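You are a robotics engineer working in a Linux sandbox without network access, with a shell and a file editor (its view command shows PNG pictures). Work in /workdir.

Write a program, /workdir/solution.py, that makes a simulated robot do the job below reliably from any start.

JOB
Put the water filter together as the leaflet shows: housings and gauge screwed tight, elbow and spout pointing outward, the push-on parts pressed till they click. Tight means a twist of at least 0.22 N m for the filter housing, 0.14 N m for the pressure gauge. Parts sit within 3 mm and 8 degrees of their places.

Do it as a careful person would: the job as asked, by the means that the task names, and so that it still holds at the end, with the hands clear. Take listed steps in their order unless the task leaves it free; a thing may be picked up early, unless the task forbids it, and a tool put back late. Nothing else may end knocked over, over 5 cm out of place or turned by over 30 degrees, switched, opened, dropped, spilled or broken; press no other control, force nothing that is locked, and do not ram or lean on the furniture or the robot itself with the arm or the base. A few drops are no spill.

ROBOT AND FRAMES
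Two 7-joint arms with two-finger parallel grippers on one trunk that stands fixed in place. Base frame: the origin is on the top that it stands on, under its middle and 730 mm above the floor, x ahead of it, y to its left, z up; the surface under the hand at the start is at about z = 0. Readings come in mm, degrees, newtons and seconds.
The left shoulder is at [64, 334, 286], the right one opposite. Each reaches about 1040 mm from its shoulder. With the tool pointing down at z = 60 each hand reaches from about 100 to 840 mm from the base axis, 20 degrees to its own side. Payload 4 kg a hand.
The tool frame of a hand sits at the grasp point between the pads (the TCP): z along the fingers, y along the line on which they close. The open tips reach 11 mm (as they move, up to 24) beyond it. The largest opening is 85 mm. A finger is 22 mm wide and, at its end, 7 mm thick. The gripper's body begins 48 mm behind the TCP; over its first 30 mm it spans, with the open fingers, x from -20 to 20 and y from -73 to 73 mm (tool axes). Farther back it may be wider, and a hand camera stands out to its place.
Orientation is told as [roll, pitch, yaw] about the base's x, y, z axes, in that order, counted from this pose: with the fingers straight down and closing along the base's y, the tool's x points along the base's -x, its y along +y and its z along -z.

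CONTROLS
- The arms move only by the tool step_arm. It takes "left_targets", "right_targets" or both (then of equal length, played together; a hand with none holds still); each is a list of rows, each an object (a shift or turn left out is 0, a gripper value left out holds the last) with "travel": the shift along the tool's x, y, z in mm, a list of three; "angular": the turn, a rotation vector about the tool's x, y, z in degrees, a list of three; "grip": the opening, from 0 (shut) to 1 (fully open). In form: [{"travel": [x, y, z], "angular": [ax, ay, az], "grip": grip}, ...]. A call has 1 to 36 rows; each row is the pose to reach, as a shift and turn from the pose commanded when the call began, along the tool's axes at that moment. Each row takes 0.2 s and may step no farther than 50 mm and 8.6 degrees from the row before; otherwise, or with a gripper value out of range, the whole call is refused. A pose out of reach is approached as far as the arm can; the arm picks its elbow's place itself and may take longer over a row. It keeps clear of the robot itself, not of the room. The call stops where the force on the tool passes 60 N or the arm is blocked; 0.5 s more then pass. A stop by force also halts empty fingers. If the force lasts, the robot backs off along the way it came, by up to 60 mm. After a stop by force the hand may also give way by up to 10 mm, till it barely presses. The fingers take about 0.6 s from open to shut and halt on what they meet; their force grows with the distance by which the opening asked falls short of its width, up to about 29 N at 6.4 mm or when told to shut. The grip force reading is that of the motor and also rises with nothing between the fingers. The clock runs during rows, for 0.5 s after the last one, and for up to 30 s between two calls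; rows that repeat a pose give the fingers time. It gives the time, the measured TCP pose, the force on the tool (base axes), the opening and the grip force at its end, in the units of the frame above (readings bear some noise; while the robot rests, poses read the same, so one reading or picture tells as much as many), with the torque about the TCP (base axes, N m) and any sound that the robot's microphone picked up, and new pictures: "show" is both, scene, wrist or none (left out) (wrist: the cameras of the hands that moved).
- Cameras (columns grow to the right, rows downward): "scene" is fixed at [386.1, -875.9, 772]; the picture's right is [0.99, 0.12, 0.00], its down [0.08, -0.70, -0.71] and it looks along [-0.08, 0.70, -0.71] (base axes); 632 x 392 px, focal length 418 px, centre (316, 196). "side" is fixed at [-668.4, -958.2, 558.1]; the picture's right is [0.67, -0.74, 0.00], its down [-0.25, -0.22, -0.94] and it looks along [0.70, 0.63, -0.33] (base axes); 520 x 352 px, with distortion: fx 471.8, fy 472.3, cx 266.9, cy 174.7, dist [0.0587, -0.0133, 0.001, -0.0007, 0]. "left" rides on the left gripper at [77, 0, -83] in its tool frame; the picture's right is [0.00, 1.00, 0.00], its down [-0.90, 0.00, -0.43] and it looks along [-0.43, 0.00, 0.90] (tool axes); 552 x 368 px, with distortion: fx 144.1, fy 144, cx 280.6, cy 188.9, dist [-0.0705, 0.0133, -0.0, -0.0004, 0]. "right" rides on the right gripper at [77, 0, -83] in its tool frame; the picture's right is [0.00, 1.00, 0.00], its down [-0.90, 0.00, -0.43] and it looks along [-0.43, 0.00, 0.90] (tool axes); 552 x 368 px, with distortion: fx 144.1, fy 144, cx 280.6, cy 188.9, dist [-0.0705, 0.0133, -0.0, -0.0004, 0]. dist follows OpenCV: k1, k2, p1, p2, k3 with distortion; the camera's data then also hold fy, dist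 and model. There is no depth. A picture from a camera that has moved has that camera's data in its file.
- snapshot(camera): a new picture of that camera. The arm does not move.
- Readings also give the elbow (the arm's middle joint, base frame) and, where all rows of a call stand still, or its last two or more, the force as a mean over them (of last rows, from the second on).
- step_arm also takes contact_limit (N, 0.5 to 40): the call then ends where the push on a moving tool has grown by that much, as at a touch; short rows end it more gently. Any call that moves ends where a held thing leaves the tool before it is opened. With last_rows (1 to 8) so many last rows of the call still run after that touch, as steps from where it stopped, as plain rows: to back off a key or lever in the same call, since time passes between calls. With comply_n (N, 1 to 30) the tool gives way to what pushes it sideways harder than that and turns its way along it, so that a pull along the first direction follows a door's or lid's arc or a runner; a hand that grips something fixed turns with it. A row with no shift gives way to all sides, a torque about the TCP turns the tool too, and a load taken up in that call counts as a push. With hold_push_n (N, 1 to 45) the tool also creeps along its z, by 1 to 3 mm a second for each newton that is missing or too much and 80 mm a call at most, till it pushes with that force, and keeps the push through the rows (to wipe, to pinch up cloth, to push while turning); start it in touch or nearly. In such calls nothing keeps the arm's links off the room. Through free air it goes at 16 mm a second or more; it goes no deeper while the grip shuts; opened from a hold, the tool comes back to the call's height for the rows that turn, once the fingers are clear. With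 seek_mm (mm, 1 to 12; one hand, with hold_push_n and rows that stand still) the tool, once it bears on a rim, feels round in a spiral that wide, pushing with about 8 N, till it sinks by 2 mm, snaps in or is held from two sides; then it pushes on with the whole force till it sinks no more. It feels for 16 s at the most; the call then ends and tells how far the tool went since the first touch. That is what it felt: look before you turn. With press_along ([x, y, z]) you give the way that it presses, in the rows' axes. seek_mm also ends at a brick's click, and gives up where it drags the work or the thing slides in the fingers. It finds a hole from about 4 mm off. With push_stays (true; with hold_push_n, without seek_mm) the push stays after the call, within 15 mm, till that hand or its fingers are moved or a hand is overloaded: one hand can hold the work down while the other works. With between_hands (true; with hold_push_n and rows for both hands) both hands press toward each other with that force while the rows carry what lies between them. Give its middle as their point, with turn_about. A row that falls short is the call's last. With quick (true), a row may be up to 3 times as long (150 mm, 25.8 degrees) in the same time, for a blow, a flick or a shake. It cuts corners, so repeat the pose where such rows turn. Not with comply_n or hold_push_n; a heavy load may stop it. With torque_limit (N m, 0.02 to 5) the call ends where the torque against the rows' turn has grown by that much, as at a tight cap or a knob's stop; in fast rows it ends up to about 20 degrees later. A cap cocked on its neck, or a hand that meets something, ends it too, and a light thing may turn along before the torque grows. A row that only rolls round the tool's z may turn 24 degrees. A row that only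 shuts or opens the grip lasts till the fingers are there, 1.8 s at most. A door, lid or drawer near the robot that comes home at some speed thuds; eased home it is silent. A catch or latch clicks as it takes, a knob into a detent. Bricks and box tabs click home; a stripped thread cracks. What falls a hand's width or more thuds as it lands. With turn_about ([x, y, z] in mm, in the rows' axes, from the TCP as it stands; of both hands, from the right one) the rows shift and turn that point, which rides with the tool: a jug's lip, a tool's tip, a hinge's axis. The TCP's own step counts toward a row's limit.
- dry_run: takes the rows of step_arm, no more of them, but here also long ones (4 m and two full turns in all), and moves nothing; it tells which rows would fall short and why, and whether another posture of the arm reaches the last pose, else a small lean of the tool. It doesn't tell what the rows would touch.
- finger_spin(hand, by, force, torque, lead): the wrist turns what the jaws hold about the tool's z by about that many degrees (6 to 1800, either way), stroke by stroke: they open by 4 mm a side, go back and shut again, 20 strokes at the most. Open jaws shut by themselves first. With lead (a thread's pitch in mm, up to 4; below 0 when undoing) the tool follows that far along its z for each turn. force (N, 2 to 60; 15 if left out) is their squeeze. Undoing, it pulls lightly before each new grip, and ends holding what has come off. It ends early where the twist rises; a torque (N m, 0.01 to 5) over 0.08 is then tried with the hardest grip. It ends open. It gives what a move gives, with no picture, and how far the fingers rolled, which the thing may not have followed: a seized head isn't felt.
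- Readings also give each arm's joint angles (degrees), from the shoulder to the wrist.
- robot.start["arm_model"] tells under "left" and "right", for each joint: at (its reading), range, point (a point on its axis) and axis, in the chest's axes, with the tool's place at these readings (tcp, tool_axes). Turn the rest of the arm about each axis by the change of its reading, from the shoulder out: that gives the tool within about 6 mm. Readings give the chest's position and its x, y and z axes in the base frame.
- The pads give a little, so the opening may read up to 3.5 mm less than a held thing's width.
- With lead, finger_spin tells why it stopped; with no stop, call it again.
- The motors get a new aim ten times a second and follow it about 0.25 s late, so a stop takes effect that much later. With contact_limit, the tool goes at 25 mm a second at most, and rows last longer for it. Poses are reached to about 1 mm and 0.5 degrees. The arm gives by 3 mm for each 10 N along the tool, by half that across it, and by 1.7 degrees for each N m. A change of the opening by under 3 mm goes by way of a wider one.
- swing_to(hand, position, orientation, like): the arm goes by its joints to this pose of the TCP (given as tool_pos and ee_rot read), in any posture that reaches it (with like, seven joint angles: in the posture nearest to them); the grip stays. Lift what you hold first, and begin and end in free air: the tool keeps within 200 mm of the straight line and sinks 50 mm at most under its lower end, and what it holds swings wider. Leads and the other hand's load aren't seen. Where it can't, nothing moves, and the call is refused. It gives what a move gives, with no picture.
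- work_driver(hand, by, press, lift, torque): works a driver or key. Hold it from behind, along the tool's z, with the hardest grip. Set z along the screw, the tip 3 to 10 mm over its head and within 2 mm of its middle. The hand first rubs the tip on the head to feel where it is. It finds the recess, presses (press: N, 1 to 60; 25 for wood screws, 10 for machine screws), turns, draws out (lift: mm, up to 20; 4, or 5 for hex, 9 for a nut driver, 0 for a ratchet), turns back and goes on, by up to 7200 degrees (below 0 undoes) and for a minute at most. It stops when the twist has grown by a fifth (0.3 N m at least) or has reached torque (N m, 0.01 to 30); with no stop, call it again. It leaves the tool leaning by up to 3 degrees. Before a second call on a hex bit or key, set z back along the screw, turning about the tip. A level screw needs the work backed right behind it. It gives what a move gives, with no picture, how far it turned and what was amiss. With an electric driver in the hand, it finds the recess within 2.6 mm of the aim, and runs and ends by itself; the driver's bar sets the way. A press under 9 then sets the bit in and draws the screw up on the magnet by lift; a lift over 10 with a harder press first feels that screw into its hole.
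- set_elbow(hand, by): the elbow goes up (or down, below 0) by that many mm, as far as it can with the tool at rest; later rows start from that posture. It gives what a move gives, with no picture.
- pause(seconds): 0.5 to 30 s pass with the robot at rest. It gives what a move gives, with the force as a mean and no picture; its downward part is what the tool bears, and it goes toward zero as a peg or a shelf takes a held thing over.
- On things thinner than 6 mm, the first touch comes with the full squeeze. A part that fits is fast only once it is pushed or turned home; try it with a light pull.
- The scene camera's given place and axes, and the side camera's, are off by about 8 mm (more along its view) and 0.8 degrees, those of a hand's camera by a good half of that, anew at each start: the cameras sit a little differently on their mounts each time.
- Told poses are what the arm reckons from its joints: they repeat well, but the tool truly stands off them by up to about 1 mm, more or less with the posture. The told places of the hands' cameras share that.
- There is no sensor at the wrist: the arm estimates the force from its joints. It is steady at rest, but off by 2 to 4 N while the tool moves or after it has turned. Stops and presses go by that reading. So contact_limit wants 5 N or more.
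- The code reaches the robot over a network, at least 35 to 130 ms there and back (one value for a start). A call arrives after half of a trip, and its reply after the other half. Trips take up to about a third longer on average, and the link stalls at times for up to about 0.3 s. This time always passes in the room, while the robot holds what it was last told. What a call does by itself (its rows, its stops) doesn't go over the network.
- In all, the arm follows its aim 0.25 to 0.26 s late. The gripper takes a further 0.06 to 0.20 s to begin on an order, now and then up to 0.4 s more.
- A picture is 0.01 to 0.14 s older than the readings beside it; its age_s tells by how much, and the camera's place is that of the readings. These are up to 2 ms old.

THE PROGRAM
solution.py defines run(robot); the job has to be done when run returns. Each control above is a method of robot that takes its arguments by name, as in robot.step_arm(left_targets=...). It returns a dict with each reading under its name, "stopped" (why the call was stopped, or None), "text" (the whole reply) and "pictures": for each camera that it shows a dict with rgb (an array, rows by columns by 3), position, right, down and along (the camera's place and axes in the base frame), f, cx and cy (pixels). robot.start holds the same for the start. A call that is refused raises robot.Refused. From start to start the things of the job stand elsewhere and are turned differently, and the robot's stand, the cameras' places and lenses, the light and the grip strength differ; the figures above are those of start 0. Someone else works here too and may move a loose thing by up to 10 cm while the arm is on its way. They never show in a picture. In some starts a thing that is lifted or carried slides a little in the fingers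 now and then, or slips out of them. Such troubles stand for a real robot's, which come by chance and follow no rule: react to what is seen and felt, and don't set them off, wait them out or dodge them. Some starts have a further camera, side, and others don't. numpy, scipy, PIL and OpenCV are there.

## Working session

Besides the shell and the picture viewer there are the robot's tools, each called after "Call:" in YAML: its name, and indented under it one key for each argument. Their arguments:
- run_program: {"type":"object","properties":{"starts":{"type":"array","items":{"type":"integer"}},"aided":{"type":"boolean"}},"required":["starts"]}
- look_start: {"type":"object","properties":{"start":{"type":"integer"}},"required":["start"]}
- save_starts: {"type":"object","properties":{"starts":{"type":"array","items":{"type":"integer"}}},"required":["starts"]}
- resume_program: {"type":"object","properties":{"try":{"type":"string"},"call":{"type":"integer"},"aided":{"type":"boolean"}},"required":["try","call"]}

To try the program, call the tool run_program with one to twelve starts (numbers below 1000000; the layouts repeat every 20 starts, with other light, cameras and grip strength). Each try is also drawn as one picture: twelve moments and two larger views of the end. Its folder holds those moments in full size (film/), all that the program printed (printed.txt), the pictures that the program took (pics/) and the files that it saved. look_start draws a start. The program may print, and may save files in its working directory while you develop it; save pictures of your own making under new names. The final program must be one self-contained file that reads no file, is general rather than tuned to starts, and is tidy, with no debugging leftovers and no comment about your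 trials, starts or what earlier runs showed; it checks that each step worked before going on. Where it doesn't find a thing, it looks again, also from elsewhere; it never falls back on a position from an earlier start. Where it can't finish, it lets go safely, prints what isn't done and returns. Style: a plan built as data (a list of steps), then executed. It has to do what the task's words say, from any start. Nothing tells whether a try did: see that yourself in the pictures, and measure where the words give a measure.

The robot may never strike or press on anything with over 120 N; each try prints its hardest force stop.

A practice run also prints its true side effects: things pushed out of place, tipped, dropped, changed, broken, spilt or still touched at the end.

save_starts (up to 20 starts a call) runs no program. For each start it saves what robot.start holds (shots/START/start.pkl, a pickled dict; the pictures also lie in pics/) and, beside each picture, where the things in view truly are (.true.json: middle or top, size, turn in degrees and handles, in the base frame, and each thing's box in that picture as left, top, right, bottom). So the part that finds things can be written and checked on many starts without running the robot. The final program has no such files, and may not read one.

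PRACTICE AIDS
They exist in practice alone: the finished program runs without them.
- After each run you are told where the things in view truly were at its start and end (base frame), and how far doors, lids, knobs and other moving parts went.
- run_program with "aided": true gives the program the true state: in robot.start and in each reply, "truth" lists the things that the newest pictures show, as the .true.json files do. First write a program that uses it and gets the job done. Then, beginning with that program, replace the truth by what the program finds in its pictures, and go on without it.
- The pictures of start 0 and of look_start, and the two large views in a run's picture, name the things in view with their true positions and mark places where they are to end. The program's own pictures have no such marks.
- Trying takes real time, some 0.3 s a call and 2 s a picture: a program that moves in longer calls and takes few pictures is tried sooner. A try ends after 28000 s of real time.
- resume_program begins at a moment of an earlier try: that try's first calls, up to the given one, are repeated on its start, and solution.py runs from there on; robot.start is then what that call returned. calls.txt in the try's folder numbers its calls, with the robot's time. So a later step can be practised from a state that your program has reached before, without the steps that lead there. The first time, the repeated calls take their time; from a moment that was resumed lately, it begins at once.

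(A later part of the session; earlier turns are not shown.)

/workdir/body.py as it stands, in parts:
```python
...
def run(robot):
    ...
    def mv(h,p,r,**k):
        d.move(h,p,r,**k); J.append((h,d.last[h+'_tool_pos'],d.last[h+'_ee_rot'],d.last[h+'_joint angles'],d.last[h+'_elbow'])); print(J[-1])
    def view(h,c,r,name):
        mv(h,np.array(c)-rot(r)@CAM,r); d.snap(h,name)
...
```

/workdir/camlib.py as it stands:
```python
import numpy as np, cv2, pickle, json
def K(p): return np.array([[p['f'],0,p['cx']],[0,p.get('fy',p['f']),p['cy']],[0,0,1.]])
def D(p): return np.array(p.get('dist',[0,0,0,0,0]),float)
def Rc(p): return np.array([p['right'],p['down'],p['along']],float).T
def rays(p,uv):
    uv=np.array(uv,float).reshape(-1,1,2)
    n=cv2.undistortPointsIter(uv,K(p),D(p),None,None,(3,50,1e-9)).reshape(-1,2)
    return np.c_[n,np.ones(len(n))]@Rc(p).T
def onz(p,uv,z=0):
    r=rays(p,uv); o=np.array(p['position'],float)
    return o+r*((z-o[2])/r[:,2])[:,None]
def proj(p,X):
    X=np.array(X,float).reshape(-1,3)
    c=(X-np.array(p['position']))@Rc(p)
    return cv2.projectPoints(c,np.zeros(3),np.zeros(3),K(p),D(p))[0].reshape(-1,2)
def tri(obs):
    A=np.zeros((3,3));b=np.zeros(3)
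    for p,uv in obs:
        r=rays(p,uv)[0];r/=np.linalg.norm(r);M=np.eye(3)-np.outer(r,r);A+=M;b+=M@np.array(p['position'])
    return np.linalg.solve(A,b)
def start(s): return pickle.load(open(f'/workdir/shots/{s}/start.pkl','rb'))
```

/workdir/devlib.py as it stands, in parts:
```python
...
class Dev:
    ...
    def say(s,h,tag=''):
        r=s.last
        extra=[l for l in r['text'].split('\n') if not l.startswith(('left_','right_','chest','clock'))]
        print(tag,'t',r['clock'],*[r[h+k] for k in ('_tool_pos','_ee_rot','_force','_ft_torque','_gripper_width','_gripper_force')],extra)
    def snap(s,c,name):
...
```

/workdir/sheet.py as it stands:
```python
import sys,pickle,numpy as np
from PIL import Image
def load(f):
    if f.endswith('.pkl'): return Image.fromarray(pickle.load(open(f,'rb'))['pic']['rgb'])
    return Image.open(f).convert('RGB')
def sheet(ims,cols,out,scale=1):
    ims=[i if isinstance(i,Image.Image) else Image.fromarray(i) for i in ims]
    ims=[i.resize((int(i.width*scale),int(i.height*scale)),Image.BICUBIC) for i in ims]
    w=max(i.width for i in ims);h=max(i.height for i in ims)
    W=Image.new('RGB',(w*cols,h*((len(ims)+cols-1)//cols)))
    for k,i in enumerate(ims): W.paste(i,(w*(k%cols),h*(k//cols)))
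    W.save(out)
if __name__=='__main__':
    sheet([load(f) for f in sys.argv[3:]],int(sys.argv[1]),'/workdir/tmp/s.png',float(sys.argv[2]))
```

Call:
run_program:
  starts: [0]
  aided: true

```text
start 0: the program ran to its end; ended at 61 s after 50 calls; force stops 0; side effects: none; picture: runs/003_start0/film.png
truly, at the start (base frame, mm): filter base middle [283.0, -129.0, 28.0], turned -90.0 degrees; sealing ring middle [210.0, 235.0, 19.0], turned 89.0 degrees; white cartridge middle [369.0, 322.0, 49.0], turned 127.0 degrees; centering cap middle [125.0, 163.0, 8.0], turned 114.0 degrees; sealing ring middle [209.0, 155.0, 19.0], turned 89.0 degrees; black cartridge middle [385.0, 141.0, 49.0], turned 9.0 degrees; centering cap middle [294.0, 266.0, 8.0], turned -4.0 degrees; sealing ring middle [208.0, 75.0, 19.0], turned 89.0 degrees; green cartridge middle [360.0, 73.0, 49.0], turned -62.0 degrees; centering cap middle [289.0, 63.0, 8.0], turned 12.0 degrees; inlet screen middle [434.0, -252.0, 12.0], turned 129.0 degrees; spout collar middle [351.0, -431.0, 4.0], turned 11.0 degrees; filter housing middle [507.0, -293.0, 62.0], turned -7.0 degrees; filter housing middle [554.0, -407.0, 62.0], turned 14.0 degrees; filter housing middle [128.0, -529.0, 62.0], turned -110.0 degrees; inlet elbow middle [183.0, -391.0, 20.0], turned -178.0 degrees
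truly, at the end (base frame, mm): filter base middle [283.0, -129.0, 28.0], turned -90.0 degrees; sealing ring middle [210.0, 235.0, 19.0], turned 89.0 degrees; white cartridge middle [369.0, 322.0, 49.0], turned 127.0 degrees; centering cap middle [125.0, 163.0, 8.0], turned 114.0 degrees; sealing ring middle [209.0, 155.0, 19.0], turned 89.0 degrees; black cartridge middle [385.0, 141.0, 49.0], turned 9.0 degrees; centering cap middle [294.0, 266.0, 8.0], turned -4.0 degrees; sealing ring middle [208.0, 75.0, 19.0], turned 89.0 degrees; green cartridge middle [360.0, 73.0, 49.0], turned -62.0 degrees; centering cap middle [289.0, 63.0, 8.0], turned 12.0 degrees; inlet screen middle [434.0, -252.0, 12.0], turned 129.0 degrees; spout collar middle [351.0, -431.0, 4.0], turned 11.0 degrees; filter housing middle [507.0, -293.0, 62.0], turned -7.0 degrees; filter housing middle [554.0, -407.0, 62.0], turned 14.0 degrees; filter housing middle [128.0, -529.0, 62.0], turned -110.0 degrees; inlet elbow middle [183.0, -391.0, 20.0], turned -178.0 degrees
.9, 62.8, -88.1, 78.7, 62.9, 94.2, 72.8], [394.0, 167.0, 484.0])
('left', [294.1, -78.7, 76.4], [-0.4, -34.9, -20.1], [35.9, 62.7, -69.8, 122.9, 101.8, 84.0, 41.8], [366.2, 120.0, 484.0])
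('left', [293.6, -148.2, 75.6], [0.4, -34.9, -20.1], [41.7, 65.4, -68.5, 109.2, 100.6, 84.4, 49.8], [349.9, 84.1, 465.9])
('left', [293.9, -207.8, 77.2], [-0.3, -35.2, -19.7], [46.3, 67.7, -67.5, 97.8, 100.6, 83.9, 56.2], [333.8, 57.0, 450.9])
('left', [293.1, -267.5, 75.4], [0.2, -35.0, -20.0], [51.9, 70.6, -66.4, 84.2, 100.1, 83.6, 64.2], [310.9, 25.3, 430.9])
('left', [301.4, -129.1, 250.7], [-0.3, -0.1, -0.5], [28.1, 59.1, -90.5, 73.8, 60.4, 98.4, 76.2], [381.0, 172.0, 507.2])
('left', [259.4, 150.7, 250.4], [-0.1, 0.1, 0.1], [-16.4, 54.7, -118.0, 117.8, 46.2, 93.8, 67.8], [381.8, 440.0, 534.1])
('left', [276.7, 155.4, 41.3], [0.3, 0.0, 0.0], [-9.2, 73.8, -89.4, 135.4, 78.7, 78.5, 55.0], [455.1, 406.0, 409.1])
('left', [286.6, 169.2, 46.8], [0.2, -13.0, 0.1], [-2.3, 67.9, -86.4, 145.1, 87.9, 80.3, 37.5], [447.0, 357.0, 450.0])
('left', [330.3, 89.2, 81.7], [0.2, -35.2, -0.2], [22.8, 61.8, -74.6, 139.9, 94.8, 92.0, 20.2], [402.9, 197.0, 490.0])
('left', [411.0, 91.3, 131.0], [-0.1, -9.7, -0.2], [-8.1, 65.6, -93.1, 112.3, 75.7, 85.8, 75.8], [435.0, 396.1, 465.0])
('left', [299.0, 148.6, 300.2], [-0.1, -0.6, 0.3], [-19.4, 51.2, -117.6, 106.8, 45.1, 99.5, 78.5], [361.0, 451.9, 554.1])
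('left', [199.8, 99.9, 300.0], [-0.3, 0.2, -90.0], [1.7, 53.7, -123.5, 110.4, 43.1, 102.1, 141.3], [395.9, 334.9, 539.1])
('left', [99.7, -6.8, 206.7], [-0.1, 0.4, -89.8], [30.0, 52.7, -99.3, 112.1, 51.8, 83.9, 126.7], [352.8, 175.0, 546.0])
('left', [134.1, 60.7, 187.5], [0.4, -0.3, -150.3], [23.7, 67.4, -116.5, 124.4, 56.7, 96.8, 174.8], [420.0, 188.0, 453.0])
('left', [183.2, 92.3, 66.6], [-0.2, -0.2, -149.7], [16.3, 84.8, -106.3, 136.2, 74.4, 97.1, 175.5], [465.0, 225.9, 329.9])
('left', [198.6, 99.1, 300.6], [0.4, 0.1, -90.1], [0.9, 52.1, -122.7, 110.6, 42.7, 100.8, 142.5], [389.0, 340.2, 548.2])
('left', [351.0, 300.9, 349.2], [0.1, 0.3, -0.2], [-53.4, 45.7, -119.1, 99.6, 39.7, 103.3, 115.7], [225.0, 578.1, 584.1])
('right', [400.0, -450.9, 300.4], [0.0, 0.0, 0.1], [34.8, 13.5, 67.8, 100.4, -12.9, 74.7, -144.0], [151.1, -277.9, 694.1])
('right', [399.8, -449.9, 249.6], [-0.2, -0.3, -90.3], [26.9, 69.8, 126.9, 107.0, -56.4, 115.7, -175.5], [420.9, -164.0, 426.0])
('right', [379.9, -450.2, 249.8], [0.6, -0.4, 0.1], [39.5, 44.6, 107.0, 110.4, -42.8, 87.3, -103.3], [300.0, -149.0, 581.2])
```

```bash
cd /workdir; R=$(ls -d runs/* | tail -1); cat $R/printed.txt; python3 sheet.py 3 1.15 $R/{s0,s1,s3,ring0,ring1,cart0,cart1,sp0,sp1,sp2,c5,c6}.pkl
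```

```text
('right', [450.5, -599.0, 330.6], [0.0, 0.0, 0.1], [0.0, 29.9, 60.2, 75.1, -25.6, 89.1, -122.9], [273.9, -339.1, 647.8])
('left', [314.6, -129.2, 142.0], [0.2, 25.0, 0.1], [45.1, 49.7, -10.1, 66.8, -12.1, 79.8, 131.0], [289.9, 107.0, 558.9])
('left', [294.0, -53.1, 118.0], [-0.2, 0.3, 80.2], [70.6, 31.9, 17.8, 102.7, -12.9, 47.0, 53.3], [140.0, 119.9, 642.2])
('left', [336.2, -128.5, 65.8], [0.4, 0.0, -0.4], [56.6, 45.6, -4.0, 85.4, 4.1, 49.6, 118.3], [230.2, 82.2, 581.0])
('left', [316.9, -70.1, 67.9], [-0.2, -0.2, 0.1], [53.9, 39.3, -5.0, 99.2, 4.8, 41.4, 118.6], [221.2, 117.9, 611.8])
('left', [316.9, -219.9, 65.9], [0.3, 0.6, 0.2], [63.2, 53.8, -3.0, 66.7, 2.3, 60.0, 113.6], [218.1, 29.0, 534.9])
('left', [279.9, -176.7, 77.0], [0.1, -0.4, -90.3], [44.2, 53.9, -42.8, 80.9, 39.3, 60.2, 175.5], [307.0, 99.8, 537.0])
('left', [273.5, -164.7, 77.1], [0.3, -0.4, -113.3], [33.6, 86.8, -101.6, 83.7, 88.4, 101.5, 175.5], [417.0, 107.8, 314.9])
('left', [273.6, -164.0, 76.9], [0.2, 0.1, -113.2], [34.3, 88.4, -103.9, 83.4, 90.2, 104.1, 175.4], [415.0, 104.0, 304.0])
('left', [300.4, -128.0, 200.4], [0.0, -0.5, -90.1], [27.9, 70.4, -100.3, 79.8, 72.2, 102.6, 158.5], [414.2, 157.0, 433.1])
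('left', [300.1, -129.0, 199.2], [0.6, -0.1, 0.3], [27.9, 62.8, -88.1, 78.7, 62.9, 94.2, 72.8], [394.0, 167.0, 484.0])
('left', [294.1, -78.7, 76.4], [-0.4, -34.9, -20.1], [35.9, 62.7, -69.8, 122.9, 101.8, 84.0, 41.8], [366.2, 120.0, 484.0])
('left', [293.6, -148.2, 75.6], [0.4, -34.9, -20.1], [41.7, 65.4, -68.5, 109.2, 100.6, 84.4, 49.8], [349.9, 84.1, 465.9])
('left', [293.9, -207.8, 77.2], [-0.3, -35.2, -19.7], [46.3, 67.7, -67.5, 97.8, 100.6, 83.9, 56.2], [333.8, 57.0, 450.9])
('left', [293.1, -267.5, 75.4], [0.2, -35.0, -20.0], [51.9, 70.6, -66.4, 84.2, 100.1, 83.6, 64.2], [310.9, 25.3, 430.9])
('left', [301.4, -129.1, 250.7], [-0.3, -0.1, -0.5], [28.1, 59.1, -90.5, 73.8, 60.4, 98.4, 76.2], [381.0, 172.0, 507.2])
('left', [259.4, 150.7, 250.4], [-0.1, 0.1, 0.1], [-16.4, 54.7, -118.0, 117.8, 46.2, 93.8, 67.8], [381.8, 440.0, 534.1])
('left', [276.7, 155.4, 41.3], [0.3, 0.0, 0.0], [-9.2, 73.8, -89.4, 135.4, 78.7, 78.5, 55.0], [455.1, 406.0, 409.1])
('left', [286.6, 169.2, 46.8], [0.2, -13.0, 0.1], [-2.3, 67.9, -86.4, 145.1, 87.9, 80.3, 37.5], [447.0, 357.0, 450.0])
('left', [330.3, 89.2, 81.7], [0.2, -35.2, -0.2], [22.8, 61.8, -74.6, 139.9, 94.8, 92.0, 20.2], [402.9, 197.0, 490.0])
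('left', [411.0, 91.3, 131.0], [-0.1, -9.7, -0.2], [-8.1, 65.6, -93.1, 112.3, 75.7, 85.8, 75.8], [435.0, 396.1, 465.0])
('left', [299.0, 148.6, 300.2], [-0.1, -0.6, 0.3], [-19.4, 51.2, -117.6, 106.8, 45.1, 99.5, 78.5], [361.0, 451.9, 554.1])
('left', [199.8, 99.9, 300.0], [-0.3, 0.2, -90.0], [1.7, 53.7, -123.5, 110.4, 43.1, 102.1, 141.3], [395.9, 334.9, 539.1])
('left', [99.7, -6.8, 206.7], [-0.1, 0.4, -89.8], [30.0, 52.7, -99.3, 112.1, 51.8, 83.9, 126.7], [352.8, 175.0, 546.0])
('left', [134.1, 60.7, 187.5], [0.4, -0.3, -150.3], [23.7, 67.4, -116.5, 124.4, 56.7, 96.8, 174.8], [420.0, 188.0, 453.0])
('left', [183.2, 92.3, 66.6], [-0.2, -0.2, -149.7], [16.3, 84.8, -106.3, 136.2, 74.4, 97.1, 175.5], [465.0, 225.9, 329.9])
('left', [198.6, 99.1, 300.6], [0.4, 0.1, -90.1], [0.9, 52.1, -122.7, 110.6, 42.7, 100.8, 142.5], [389.0, 340.2, 548.2])
('left', [351.0, 300.9, 349.2], [0.1, 0.3, -0.2], [-53.4, 45.7, -119.1, 99.6, 39.7, 103.3, 115.7], [225.0, 578.1, 584.1])
('right', [400.0, -450.9, 300.4], [0.0, 0.0, 0.1], [34.8, 13.5, 67.8, 100.4, -12.9, 74.7, -144.0], [151.1, -277.9, 694.1])
('right', [399.8, -449.9, 249.6], [-0.2, -0.3, -90.3], [26.9, 69.8, 126.9, 107.0, -56.4, 115.7, -175.5], [420.9, -164.0, 426.0])
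('right', [379.9, -450.2, 249.8], [0.6, -0.4, 0.1], [39.5, 44.6, 107.0, 110.4, -42.8, 87.3, -103.3], [300.0, -149.0, 581.2])
```

View /workdir/tmp/s.png

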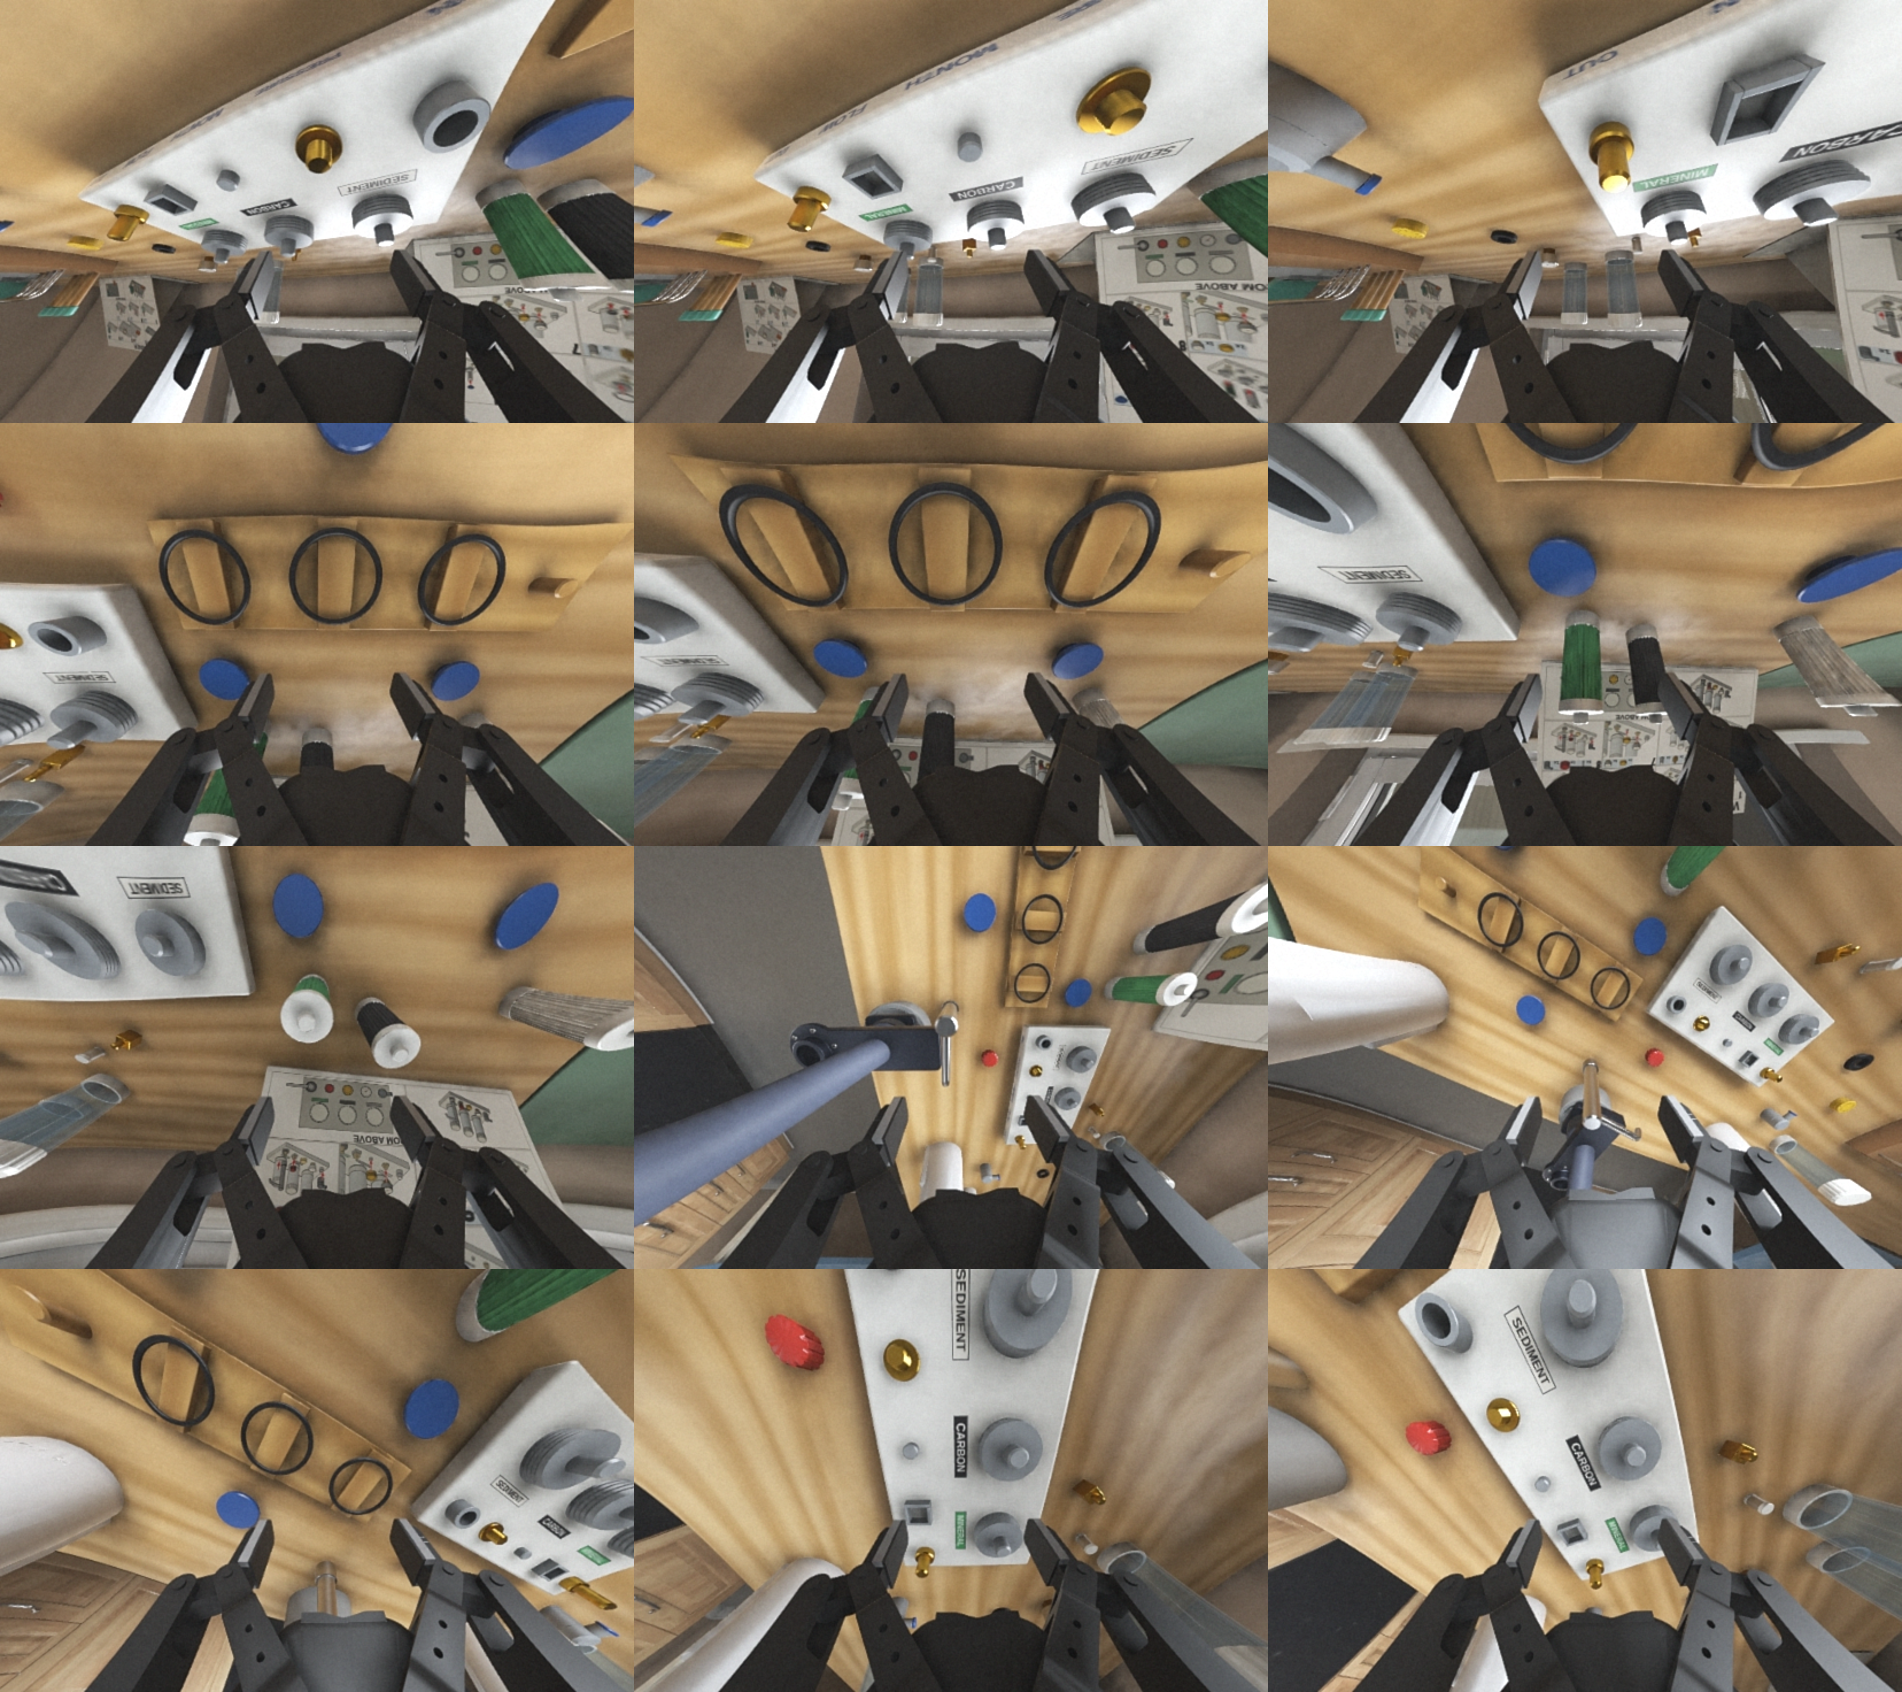

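```bash
cd /workdir && cat >> camlib.py <<'E'
def L(run,n):
    import glob
    return pickle.load(open(glob.glob(f'/workdir/runs/{run:03d}_*/{n}.pkl')[0],'rb'))
def ortho(p,c,yaw,z,w,h,res):
    a=np.radians(yaw);u=np.arange(-w/2,w/2,res)+res/2;v=-(np.arange(-h/2,h/2,res)+res/2)
    U,V=np.meshgrid(u,v)
    X=np.stack([c[0]+U*np.cos(a)-V*np.sin(a),c[1]+U*np.sin(a)+V*np.cos(a),U*0+z],-1)
    uv=proj(p,X).reshape(U.shape+(2,)).astype(np.float32)
    return cv2.remap(p['rgb'],uv[...,0],uv[...,1],cv2.INTER_CUBIC)
E
python3 -c "
from camlib import *
from sheet import *
ims=[]
for n in ('c0','c1','c2','c5'):
    im=ortho(L(3,n)['pic'],(283,-129),-90,24,300,180,1/3).copy()
    for k in range(0,901,150): cv2.line(im,(k,0),(k,540),(255,0,0),1)
    for k in (120,270,420): cv2.line(im,(0,k),(900,k),(255,0,0),1)
    ims.append(im)
sheet(ims,2,'tmp/s.png')
"
```

```text
(no output)
```

View /workdir/tmp/s.png

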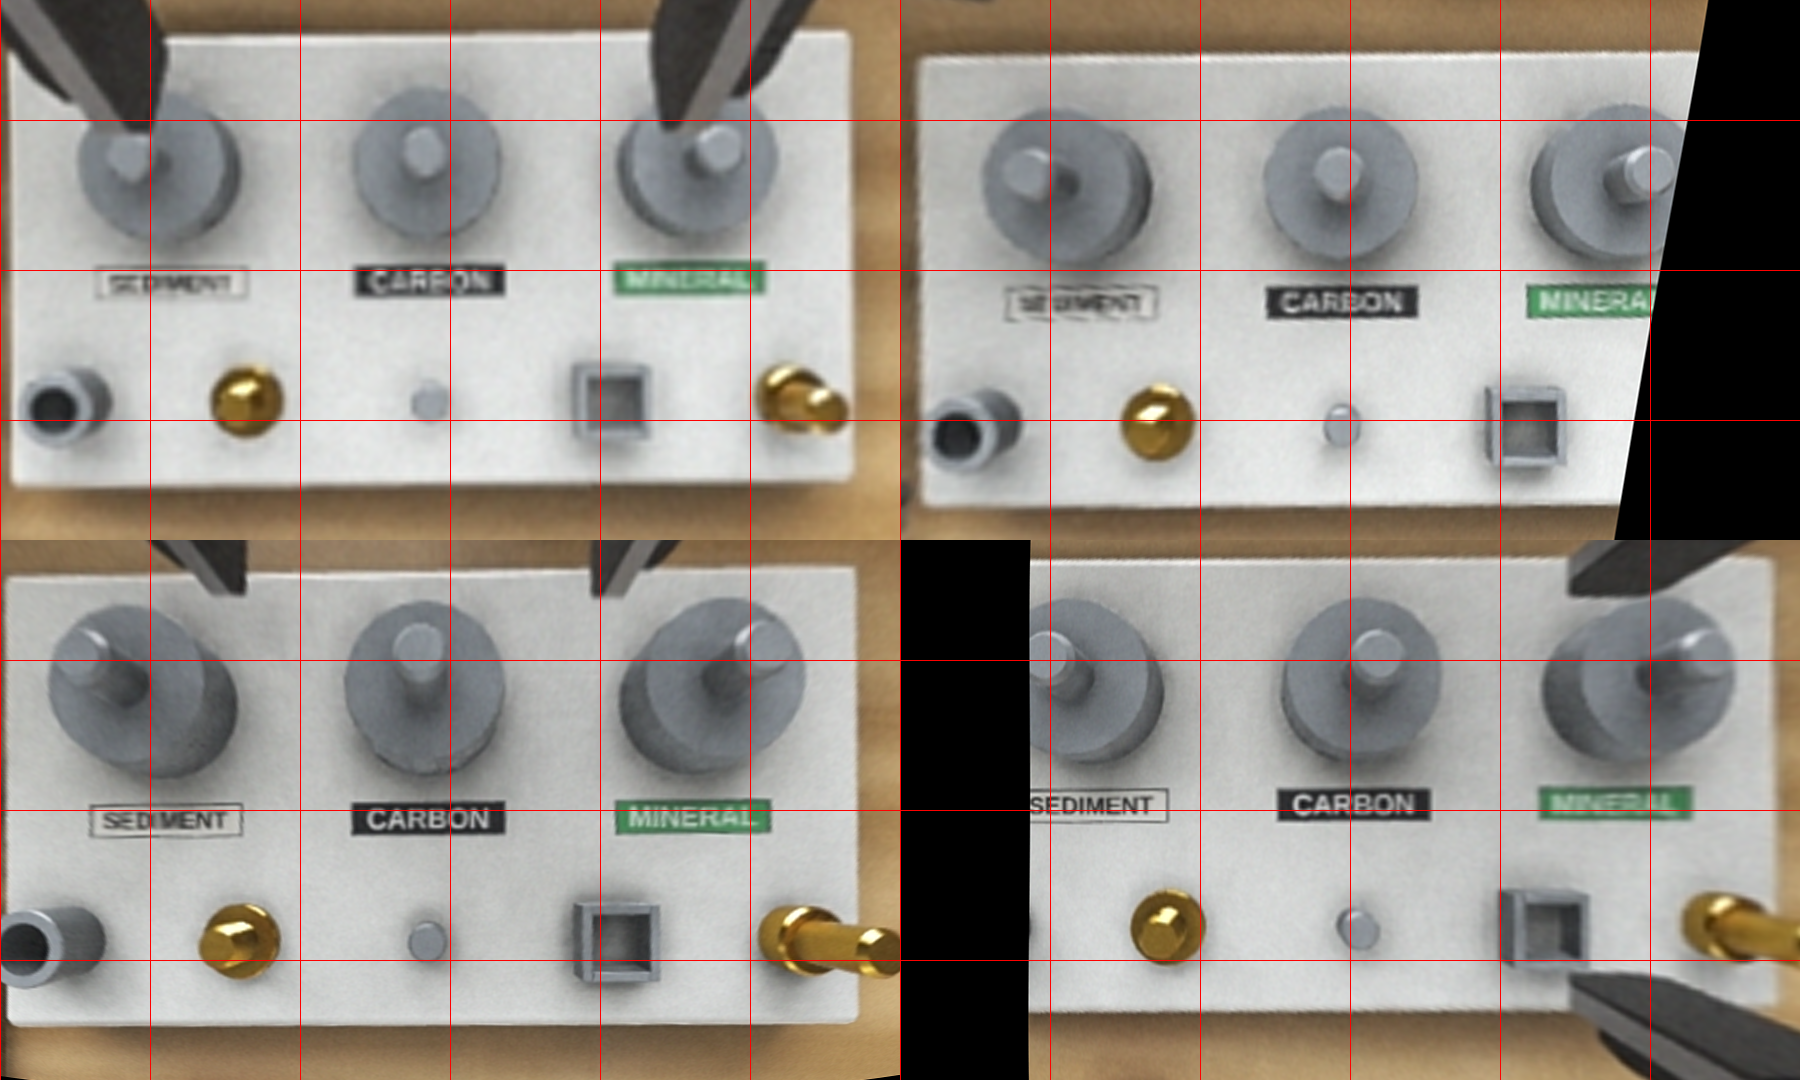

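```bash
cd /workdir && mkdir -p src && cat > fitlib.py <<'E'
import numpy as np, cv2, pickle, glob
from scipy.spatial.transform import Rotation as Rot
from scipy.optimize import least_squares
R0=np.diag([-1.,1,-1])
def rot(rpy): return Rot.from_euler('xyz',rpy,degrees=True).as_matrix()@R0
def frame(p=(0,0,0),R=None):
    T=np.eye(4);T[:3,3]=p
    if R is not None: T[:3,:3]=R
    return T
def rv(v): return cv2.Rodrigues(np.radians(np.asarray(v,float)))[0]
def inv(T): return frame(-T[:3,:3].T@T[:3,3],T[:3,:3].T)
def app(T,X): return np.asarray(X,float)@T[:3,:3].T+T[:3,3]
def unit(v): return v/np.maximum(np.linalg.norm(v,axis=-1,keepdims=True),1e-9)
def flat(x,y,yaw=0,z=0): return frame((x,y,z),rv((0,0,yaw)))
class View:
    def __init__(s,pic,tool=None):
        s.rgb=pic['rgb'];s.pic=pic
        s.img=s.rgb.astype(np.float32)@np.array([[.33,.34,.33],[1,-1,0],[.5,.5,-1]],np.float32).T
        u,_,vt=np.linalg.svd(np.array([pic['right'],pic['down'],pic['along']]).T)
        s.told=frame(pic['position'],u@vt); s.T=s.told; s.tool=tool
        s.f=np.array([pic['f'],pic.get('fy',pic['f'])]);s.c=np.array([pic['cx'],pic['cy']]);s.d=np.array(pic.get('dist',[0]*5),float)
    def px(s,C):
        z=np.maximum(C[...,2],1e-3);x=C[...,0]/z;y=C[...,1]/z;r=x*x+y*y;k1,k2,p1,p2,k3=s.d
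        g=1+r*(k1+r*(k2+r*k3))
        return np.stack([x*g+2*p1*x*y+p2*(r+2*x*x),y*g+p1*(r+2*y*y)+2*p2*x*y],-1)*s.f+s.c
    def project(s,X): return s.px(app(inv(s.T),X))
    def sample(s,uv):
        uv=uv.astype(np.float32); return cv2.remap(s.img,uv[...,0],uv[...,1],cv2.INTER_CUBIC)
def load(run,n):
    d=pickle.load(open(glob.glob(f'/workdir/runs/{run:03d}_*/{n}.pkl')[0],'rb'));st=d['state']
    h=min(('left','right'),key=lambda h:np.linalg.norm(np.array(st[h+'_tool_pos'])-d['pic']['position']))
    if 'cam' in d: h=d['cam']
    v=View(d['pic'],frame(st[h+'_tool_pos'],rot(st[h+'_ee_rot'])));v.st=st;v.hand=h;v.w=st[h+'_gripper_width'];v.truth=d['truth']
    return v
class Cyl:
    def __init__(s,r,z0,z1,at=np.eye(4),solid=True,rims=(0,1),sides=True): s.r,s.z0,s.z1,s.at,s.solid,s.rims,s.sides=r,z0,z1,at,solid,rims,sides
    def edges(s,eye):
        n=s.n if hasattr(s,'n') else 36
        a=np.linspace(0,2*np.pi,n,endpoint=False);c=np.c_[np.cos(a),np.sin(a),0*a];t=np.c_[-c[:,1],c[:,0],0*a]
        P=[c*s.r+(0,0,(s.z0,s.z1)[k]) for k in s.rims];T=[t]*len(P)
        if s.sides:
            b=np.arctan2(eye[1],eye[0]);w=np.arccos(min(1,s.r/np.hypot(*eye[:2])))
            z=s.z0+(s.z1-s.z0)*np.linspace(.15,.85,5)
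            for q in (b-w,b+w):
                P.append(np.c_[0*z+s.r*np.cos(q),0*z+s.r*np.sin(q),z]);T.append(np.tile((0,0,1.),(5,1)))
        return np.vstack(P),np.vstack(T)
    def hides(s,eye,P):
        d=P-eye;r=s.r-.15
        a=(d[:,:2]**2).sum(1)+1e-9;b=d[:,:2]@eye[:2];q=b*b-a*(eye[:2]@eye[:2]-r*r);h=np.sqrt(np.maximum(q,0))
        z=(np.array([[s.z0+.15],[s.z1-.15]])-eye[2])/(d[:,2]+1e-9)
        lo=np.maximum((-b-h)/a,z.min(0));hi=np.minimum((-b+h)/a,z.max(0))
        return (q>0)&(lo<hi)&(lo<1)&(hi>0)
class Box:
    def __init__(s,lo,hi,at=np.eye(4),solid=True,top=False): s.lo,s.hi,s.at,s.solid,s.top=np.array(lo,float),np.array(hi,float),at,solid,top;s.n=8
    def edges(s,eye):
        P=[];T=[]
        for k in range(3):
            i,j=(k+1)%3,(k+2)%3
            for a in (0,1):
                for b in (0,1):
                    u=np.zeros((s.n,3));u[:,k]=np.linspace(.12,.88,s.n);u[:,i]=a;u[:,j]=b
                    if s.top and (u[:,2]<1).any(): continue
                    P.append(s.lo+u*(s.hi-s.lo));T.append(np.tile(np.eye(3)[k],(s.n,1)))
        return np.vstack(P),np.vstack(T)
    def hides(s,eye,P):
        d=P-eye+1e-9;t=np.stack([(s.lo+.15-eye)/d,(s.hi-.15-eye)/d]);lo=t.min(0).max(1);hi=t.max(0).min(1)
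        return (lo<hi)&(lo<1)&(hi>0)
def tip(w): return 11+np.sqrt(57**2-(w/2-5)**2)-43
def fingers(w):
    t=tip(w);B=[Box((-38,-40,-120),(22,40,-46))]
    for sg in (0,180):
        A=flat(0,0,sg)
        B+=[Box((-13,w/2-2,t-40),(13,w/2+10,t+2),A),Box((-10,w/2,t-40),(10,w/2+17,t-16),A),Box((-21,w/2-2,-90),(21,w/2+37,t-38),A),Box((-21,w/2-22,-90),(21,w/2+40,t-52),A)]
    return B
def hidden(shapes,T,eye,P):
    m=np.zeros(len(P),bool)
    for s in shapes:
        if s.solid:
            A=inv(T@s.at);m|=s.hides(app(A,eye),app(A,P))
    return m
def outline(shapes,T,eye):
    P=[];D=[]
    for s in shapes:
        A=T@s.at;p,t=s.edges(app(inv(A),eye));P.append(app(A,p));D.append(t@A[:3,:3].T)
    return np.vstack(P),np.vstack(D)
def search(v,P,D,reach,minimum=5):
    uv=v.project(P);t=unit(v.project(P+.2*D)-uv);n=np.c_[-t[:,1],t[:,0]]
    o=np.arange(-reach-1,reach+1.01,.25)
    g=np.clip(uv[:,None]+o[None,:,None]*n[:,None],-50,2000)
    pr=(v.sample(g)*2+v.sample(g+t[:,None])+v.sample(g-t[:,None]))/4
    e=np.linalg.norm(pr[:,6:]-pr[:,:-6],axis=2)/1.5;o=o[4:-4]
    m=e[:,1:-1];pk=(m>=e[:,:-2])&(m>e[:,2:])
    k=np.argmax(pk*np.sqrt(m)*np.exp(-(o/reach)**2),1);i=np.arange(len(k))
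    a,b,c=e[i,k],e[i,k+1],e[i,k+2]
    off=o[k]+.25*np.clip(.5*(a-c)/(a-2*b+c-1e-6),-1,1)
    H,W=v.rgb.shape[:2]
    ok=pk[i,k]&(b>minimum)&(uv>reach+3).all(1)&(uv<np.array([W,H])-reach-4).all(1)&(app(inv(v.T),P)[:,2]>10)
    return uv+off[:,None]*n,n,np.where(ok,np.minimum(b/30,1),0)
def adjust(views,model,x0,sig,reaches=(6,4,3,2,2),verbose=True):
    """model(x,view)->(shapes,T) and sets view.T; x: dict"""
    keys=list(sig);x=dict(x0)
    for reach in reaches:
        obs=[]
        for v in views:
            sh,T=model(x,v);eye=v.T[:3,3];P,D=outline(sh,T,eye);q,n,w=search(v,P,D,reach)
            w=w*~hidden(sh,T,eye,P)
            if v.tool is not None and not getattr(v,'nofing',0): w=w*~hidden(fingers(v.w),v.tool,eye,P)
            for osh,oT in getattr(v,'occ',[]): w=w*~hidden(osh,oT,eye,P)
            obs.append((q,n,w));v.obs=obs[-1]
        def res(p):
            y={**x,**dict(zip(keys,p))};r=[]
            for v,(q,n,w) in zip(views,obs):
                sh,T=model(y,v);P,_=outline(sh,T,v.T[:3,3]);k=w>0
                e=((v.project(P[k])-q[k])*n[k]).sum(1);v.err=e
                r.append(np.sign(e)*np.sqrt(np.log1p((e/.4)**2)*w[k]))
            return np.concatenate(r+[[(y[k]-x0[k])/sig[k] for k in keys]])
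        s=least_squares(res,[x[k] for k in keys],method='lm',diff_step=None,max_nfev=6*(len(keys)+1));x.update(zip(keys,s.x));res(s.x)
        if verbose: print(reach,[(len(v.err),round(float(np.median(abs(v.err))),2)) for v in views])
    return x
def draw(v,sh,T,k=3,crop=None,im=None):
    if im is None: im=cv2.resize(v.rgb,None,fx=k,fy=k,interpolation=cv2.INTER_CUBIC)
    eye=v.T[:3,3];P,D=outline(sh,T,eye);m=~hidden(sh,T,eye,P)
    uv=(v.project(P[m])+.5)*k-.5
    for p in np.clip(uv,-99,9999): cv2.circle(im,(int(round(p[0])),int(round(p[1]))),1,(255,0,255),-1)
    if crop:
        c=(uv.min(0)+uv.max(0))/2;im=cv2.getRectSubPix(im,(crop,crop),(float(round(c[0])),float(round(c[1]))))
    return im
def mount(x,h): return frame([x[h+k] for k in 'xyz'],rv([x[h+k] for k in 'abc']))
E
cat > fitbase.py <<'E'
from fitlib import *
from sheet import sheet
def base(x):
    S=[Box((-x['L'],-x['W'],0),(x['L'],x['W'],x['He']),top=True)];S[0].n=25;H=x['H']
    for k in (-1,0,1):
        A=flat(k*x['bx'],x['by'])
        S+=[Cyl(x['br'],H,x['bz'],A),Cyl(x['sr'],x['bz'],x['sz'],A,rims=(1,))]
        if k>=0: S.append(Box((-x['lw'],-x['lh'],H-1),(x['lw'],x['lh'],H+.2),flat(k*x['bx'],x['ly']),False,True))
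    P=[flat(k*x['px'],x['py']) for k in (-2,-1,0,1,2)]
    S+=[Cyl(x['ir'],H,x['iz'],P[0]),Cyl(x['ih'],H,x['iz'],P[0],False,(1,),False)]
    S+=[Cyl(x['gr'],H,x['gz'],P[1]),Cyl(x['gr2'],H,x['gz2'],P[1],rims=(1,))]
    S+=[Cyl(x['dr'],H,x['dz'],P[2])]
    S+=[Box((-x['vo'],-x['vo'],H),(x['vo'],x['vo'],x['vz']),P[3]),Box((-x['vi'],-x['vi'],H),(x['vi'],x['vi'],x['vz']),P[3],False,True)]
    S+=[Cyl(x['or'],H,x['oz'],P[4]),Cyl(x['or2'],H,x['oz2'],P[4],rims=(1,))]
    return S
G=dict(L=140,W=75,He=23.5,H=24,bx=88,by=32,br=23.5,bz=38,sr=7,sz=52,lw=25,lh=5.5,ly=-7,px=60,py=-48,ir=12,iz=38,ih=7.5,gr=12,gz=26,gr2=6,gz2=38,dr=6,dz=31,vo=12.5,vi=9,vz=33,oz=30,or2=6.5,oz2=54);G['or']=11.5
if __name__=='__main__':
    names=['c0','c1','c2','c3','c4','c5','c6','s0','s1','s2','s3']
    V=[load(3,n) for n in names]+[load(2,n) for n in ('a1','a2')]
    for i,v in enumerate(V): v.i=i
    x=dict(G,X=283,Y=-129,yaw=-90,**{'left'+k:0 for k in 'xyzabc'},**{f'{i}{k}':0 for i in range(len(V)) for k in 'xyzabc'});x['leftx']=-6
    def model(x,v):
        v.T=v.told@mount(x,'left')@mount(x,str(v.i));return base(x),flat(x['X'],x['Y'],x['yaw'])
    sig=dict(X=5,Y=5,yaw=2,**{'left'+k:8 for k in 'xyz'},**{'left'+k:1 for k in 'abc'})
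    x=adjust(V,model,x,sig,(8,5,3));print({k:round(float(x[k]),2) for k in sig})
    sig.update({k:3 for k in G})
    x=adjust(V,model,x,sig,(3,2));print({k:round(float(x[k]),2) for k in sig})
    for v in V:
        s2={f'{v.i}{k}':(1 if k in 'xyz' else .1) for k in 'xyzabc'};x=adjust([v],model,x,s2,(2,),False);print(v.i,[round(float(x[k]),2) for k in s2])
    x=adjust(V,model,x,sig,(2,));print({k:round(float(x[k]),2) for k in sig})
    pickle.dump(x,open('tmp/basefit.pkl','wb'))
    sheet([draw(V[i],*model(x,V[i]))[:750] for i in (2,9)],1,'tmp/s.png')
E
time python3 fitbase.py
```

```text
8 [(866, 0.96), (765, 1.04), (889, 1.14), (846, 1.75), (766, 1.65), (744, 1.2), (794, 0.9), (849, 2.06), (688, 2.02), (562, 2.64), (442, 3.31), (860, 1.17), (858, 1.15)]
5 [(861, 0.7), (783, 0.79), (913, 0.92), (856, 1.07), (802, 1.42), (752, 0.74), (815, 0.74), (870, 1.02), (737, 1.19), (590, 1.53), (431, 1.96), (862, 0.74), (862, 0.8)]
3 [(862, 0.65), (782, 0.72), (891, 0.8), (826, 0.86), (775, 1.08), (749, 0.64), (786, 0.64), (841, 0.85), (719, 0.94), (561, 1.24), (367, 1.13), (848, 0.6), (856, 0.73)]
{'X': 285.23, 'Y': -127.98, 'yaw': -90.11, 'leftx': -7.58, 'lefty': -3.29, 'leftz': 0.22, 'lefta': -0.43, 'leftb': 0.29, 'leftc': 0.44}
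3 [(864, 0.48), (784, 0.43), (889, 0.55), (813, 0.55), (778, 0.58), (747, 0.43), (791, 0.47), (851, 0.66), (735, 0.49), (574, 0.69), (368, 1.04), (851, 0.39), (858, 0.53)]
2 [(865, 0.44), (789, 0.38), (877, 0.51), (813, 0.48), (788, 0.5), (765, 0.39), (783, 0.47), (808, 0.49), (724, 0.35), (562, 0.32), (406, 0.52), (855, 0.36), (846, 0.43)]
{'X': 285.22, 'Y': -127.85, 'yaw': -90.06, 'leftx': -7.4, 'lefty': -2.85, 'leftz': 0.71, 'lefta': -0.45, 'leftb': 0.32, 'leftc': 0.42, 'L': 139.15, 'W': 74.32, 'He': 24.85, 'H': 25.47, 'bx': 85.32, 'by': 30.46, 'br': 23.03, 'bz': 40.75, 'sr': 6.22, 'sz': 54.69, 'lw': 24.97, 'lh': 5.4, 'ly': -6.88, 'px': 59.44, 'py': -46.49, 'ir': 12.07, 'iz': 38.11, 'ih': 8.95, 'gr': 11.82, 'gz': 26.55, 'gr2': 6.19, 'gz2': 38.84, 'dr': 5.87, 'dz': 32.6, 'vo': 11.66, 'vi': 8.96, 'vz': 32.83, 'oz': 31.34, 'or2': 5.76, 'oz2': 52.5, 'or': 10.98}
0 [-0.04, -0.03, -0.09, 0.05, 0.1, 0.02]
1 [0.36, 0.34, -0.25, 0.07, -0.08, -0.04]
2 [0.24, 0.17, -0.23, 0.07, -0.01, 0.03]
3 [0.21, -0.57, -0.07, -0.18, -0.04, 0.08]
4 [0.51, -0.24, 0.21, -0.01, -0.07, 0.07]
5 [-0.59, 0.5, -0.02, 0.2, 0.19, 0.05]
6 [-0.27, 0.46, 0.17, 0.22, 0.12, -0.05]
7 [-0.61, 0.39, -0.87, 0.14, 0.14, -0.03]
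8 [-0.22, 0.12, 0.03, 0.0, -0.0, 0.01]
9 [-0.1, 0.25, -0.44, 0.12, -0.02, -0.07]
10 [0.02, -0.03, -0.29, 0.12, -0.13, -0.02]
11 [0.13, 0.26, -0.39, 0.01, -0.06, -0.05]
12 [-0.15, 0.58, 0.13, 0.06, 0.04, -0.05]
2 [(865, 0.34), (790, 0.34), (890, 0.42), (824, 0.35), (775, 0.39), (767, 0.34), (801, 0.4), (833, 0.42), (732, 0.3), (568, 0.29), (416, 0.35), (866, 0.29), (855, 0.39)]
{'X': 285.23, 'Y': -127.86, 'yaw': -90.05, 'leftx': -7.44, 'lefty': -2.74, 'leftz': 0.66, 'lefta': -0.41, 'leftb': 0.32, 'leftc': 0.43, 'L': 139.27, 'W': 74.41, 'He': 24.84, 'H': 25.56, 'bx': 85.33, 'by': 30.42, 'br': 23.04, 'bz': 40.77, 'sr': 6.16, 'sz': 54.78, 'lw': 24.96, 'lh': 5.43, 'ly': -6.99, 'px': 59.38, 'py': -46.38, 'ir': 12.29, 'iz': 38.27, 'ih': 9.23, 'gr': 11.77, 'gz': 26.89, 'gr2': 6.28, 'gz2': 38.84, 'dr': 5.89, 'dz': 32.76, 'vo': 11.67, 'vi': 8.79, 'vz': 33.01, 'oz': 31.31, 'or2': 5.34, 'oz2': 51.74, 'or': 10.81}
real	6m5.429s
user	6m5.092s
sys	0m0.672s
```

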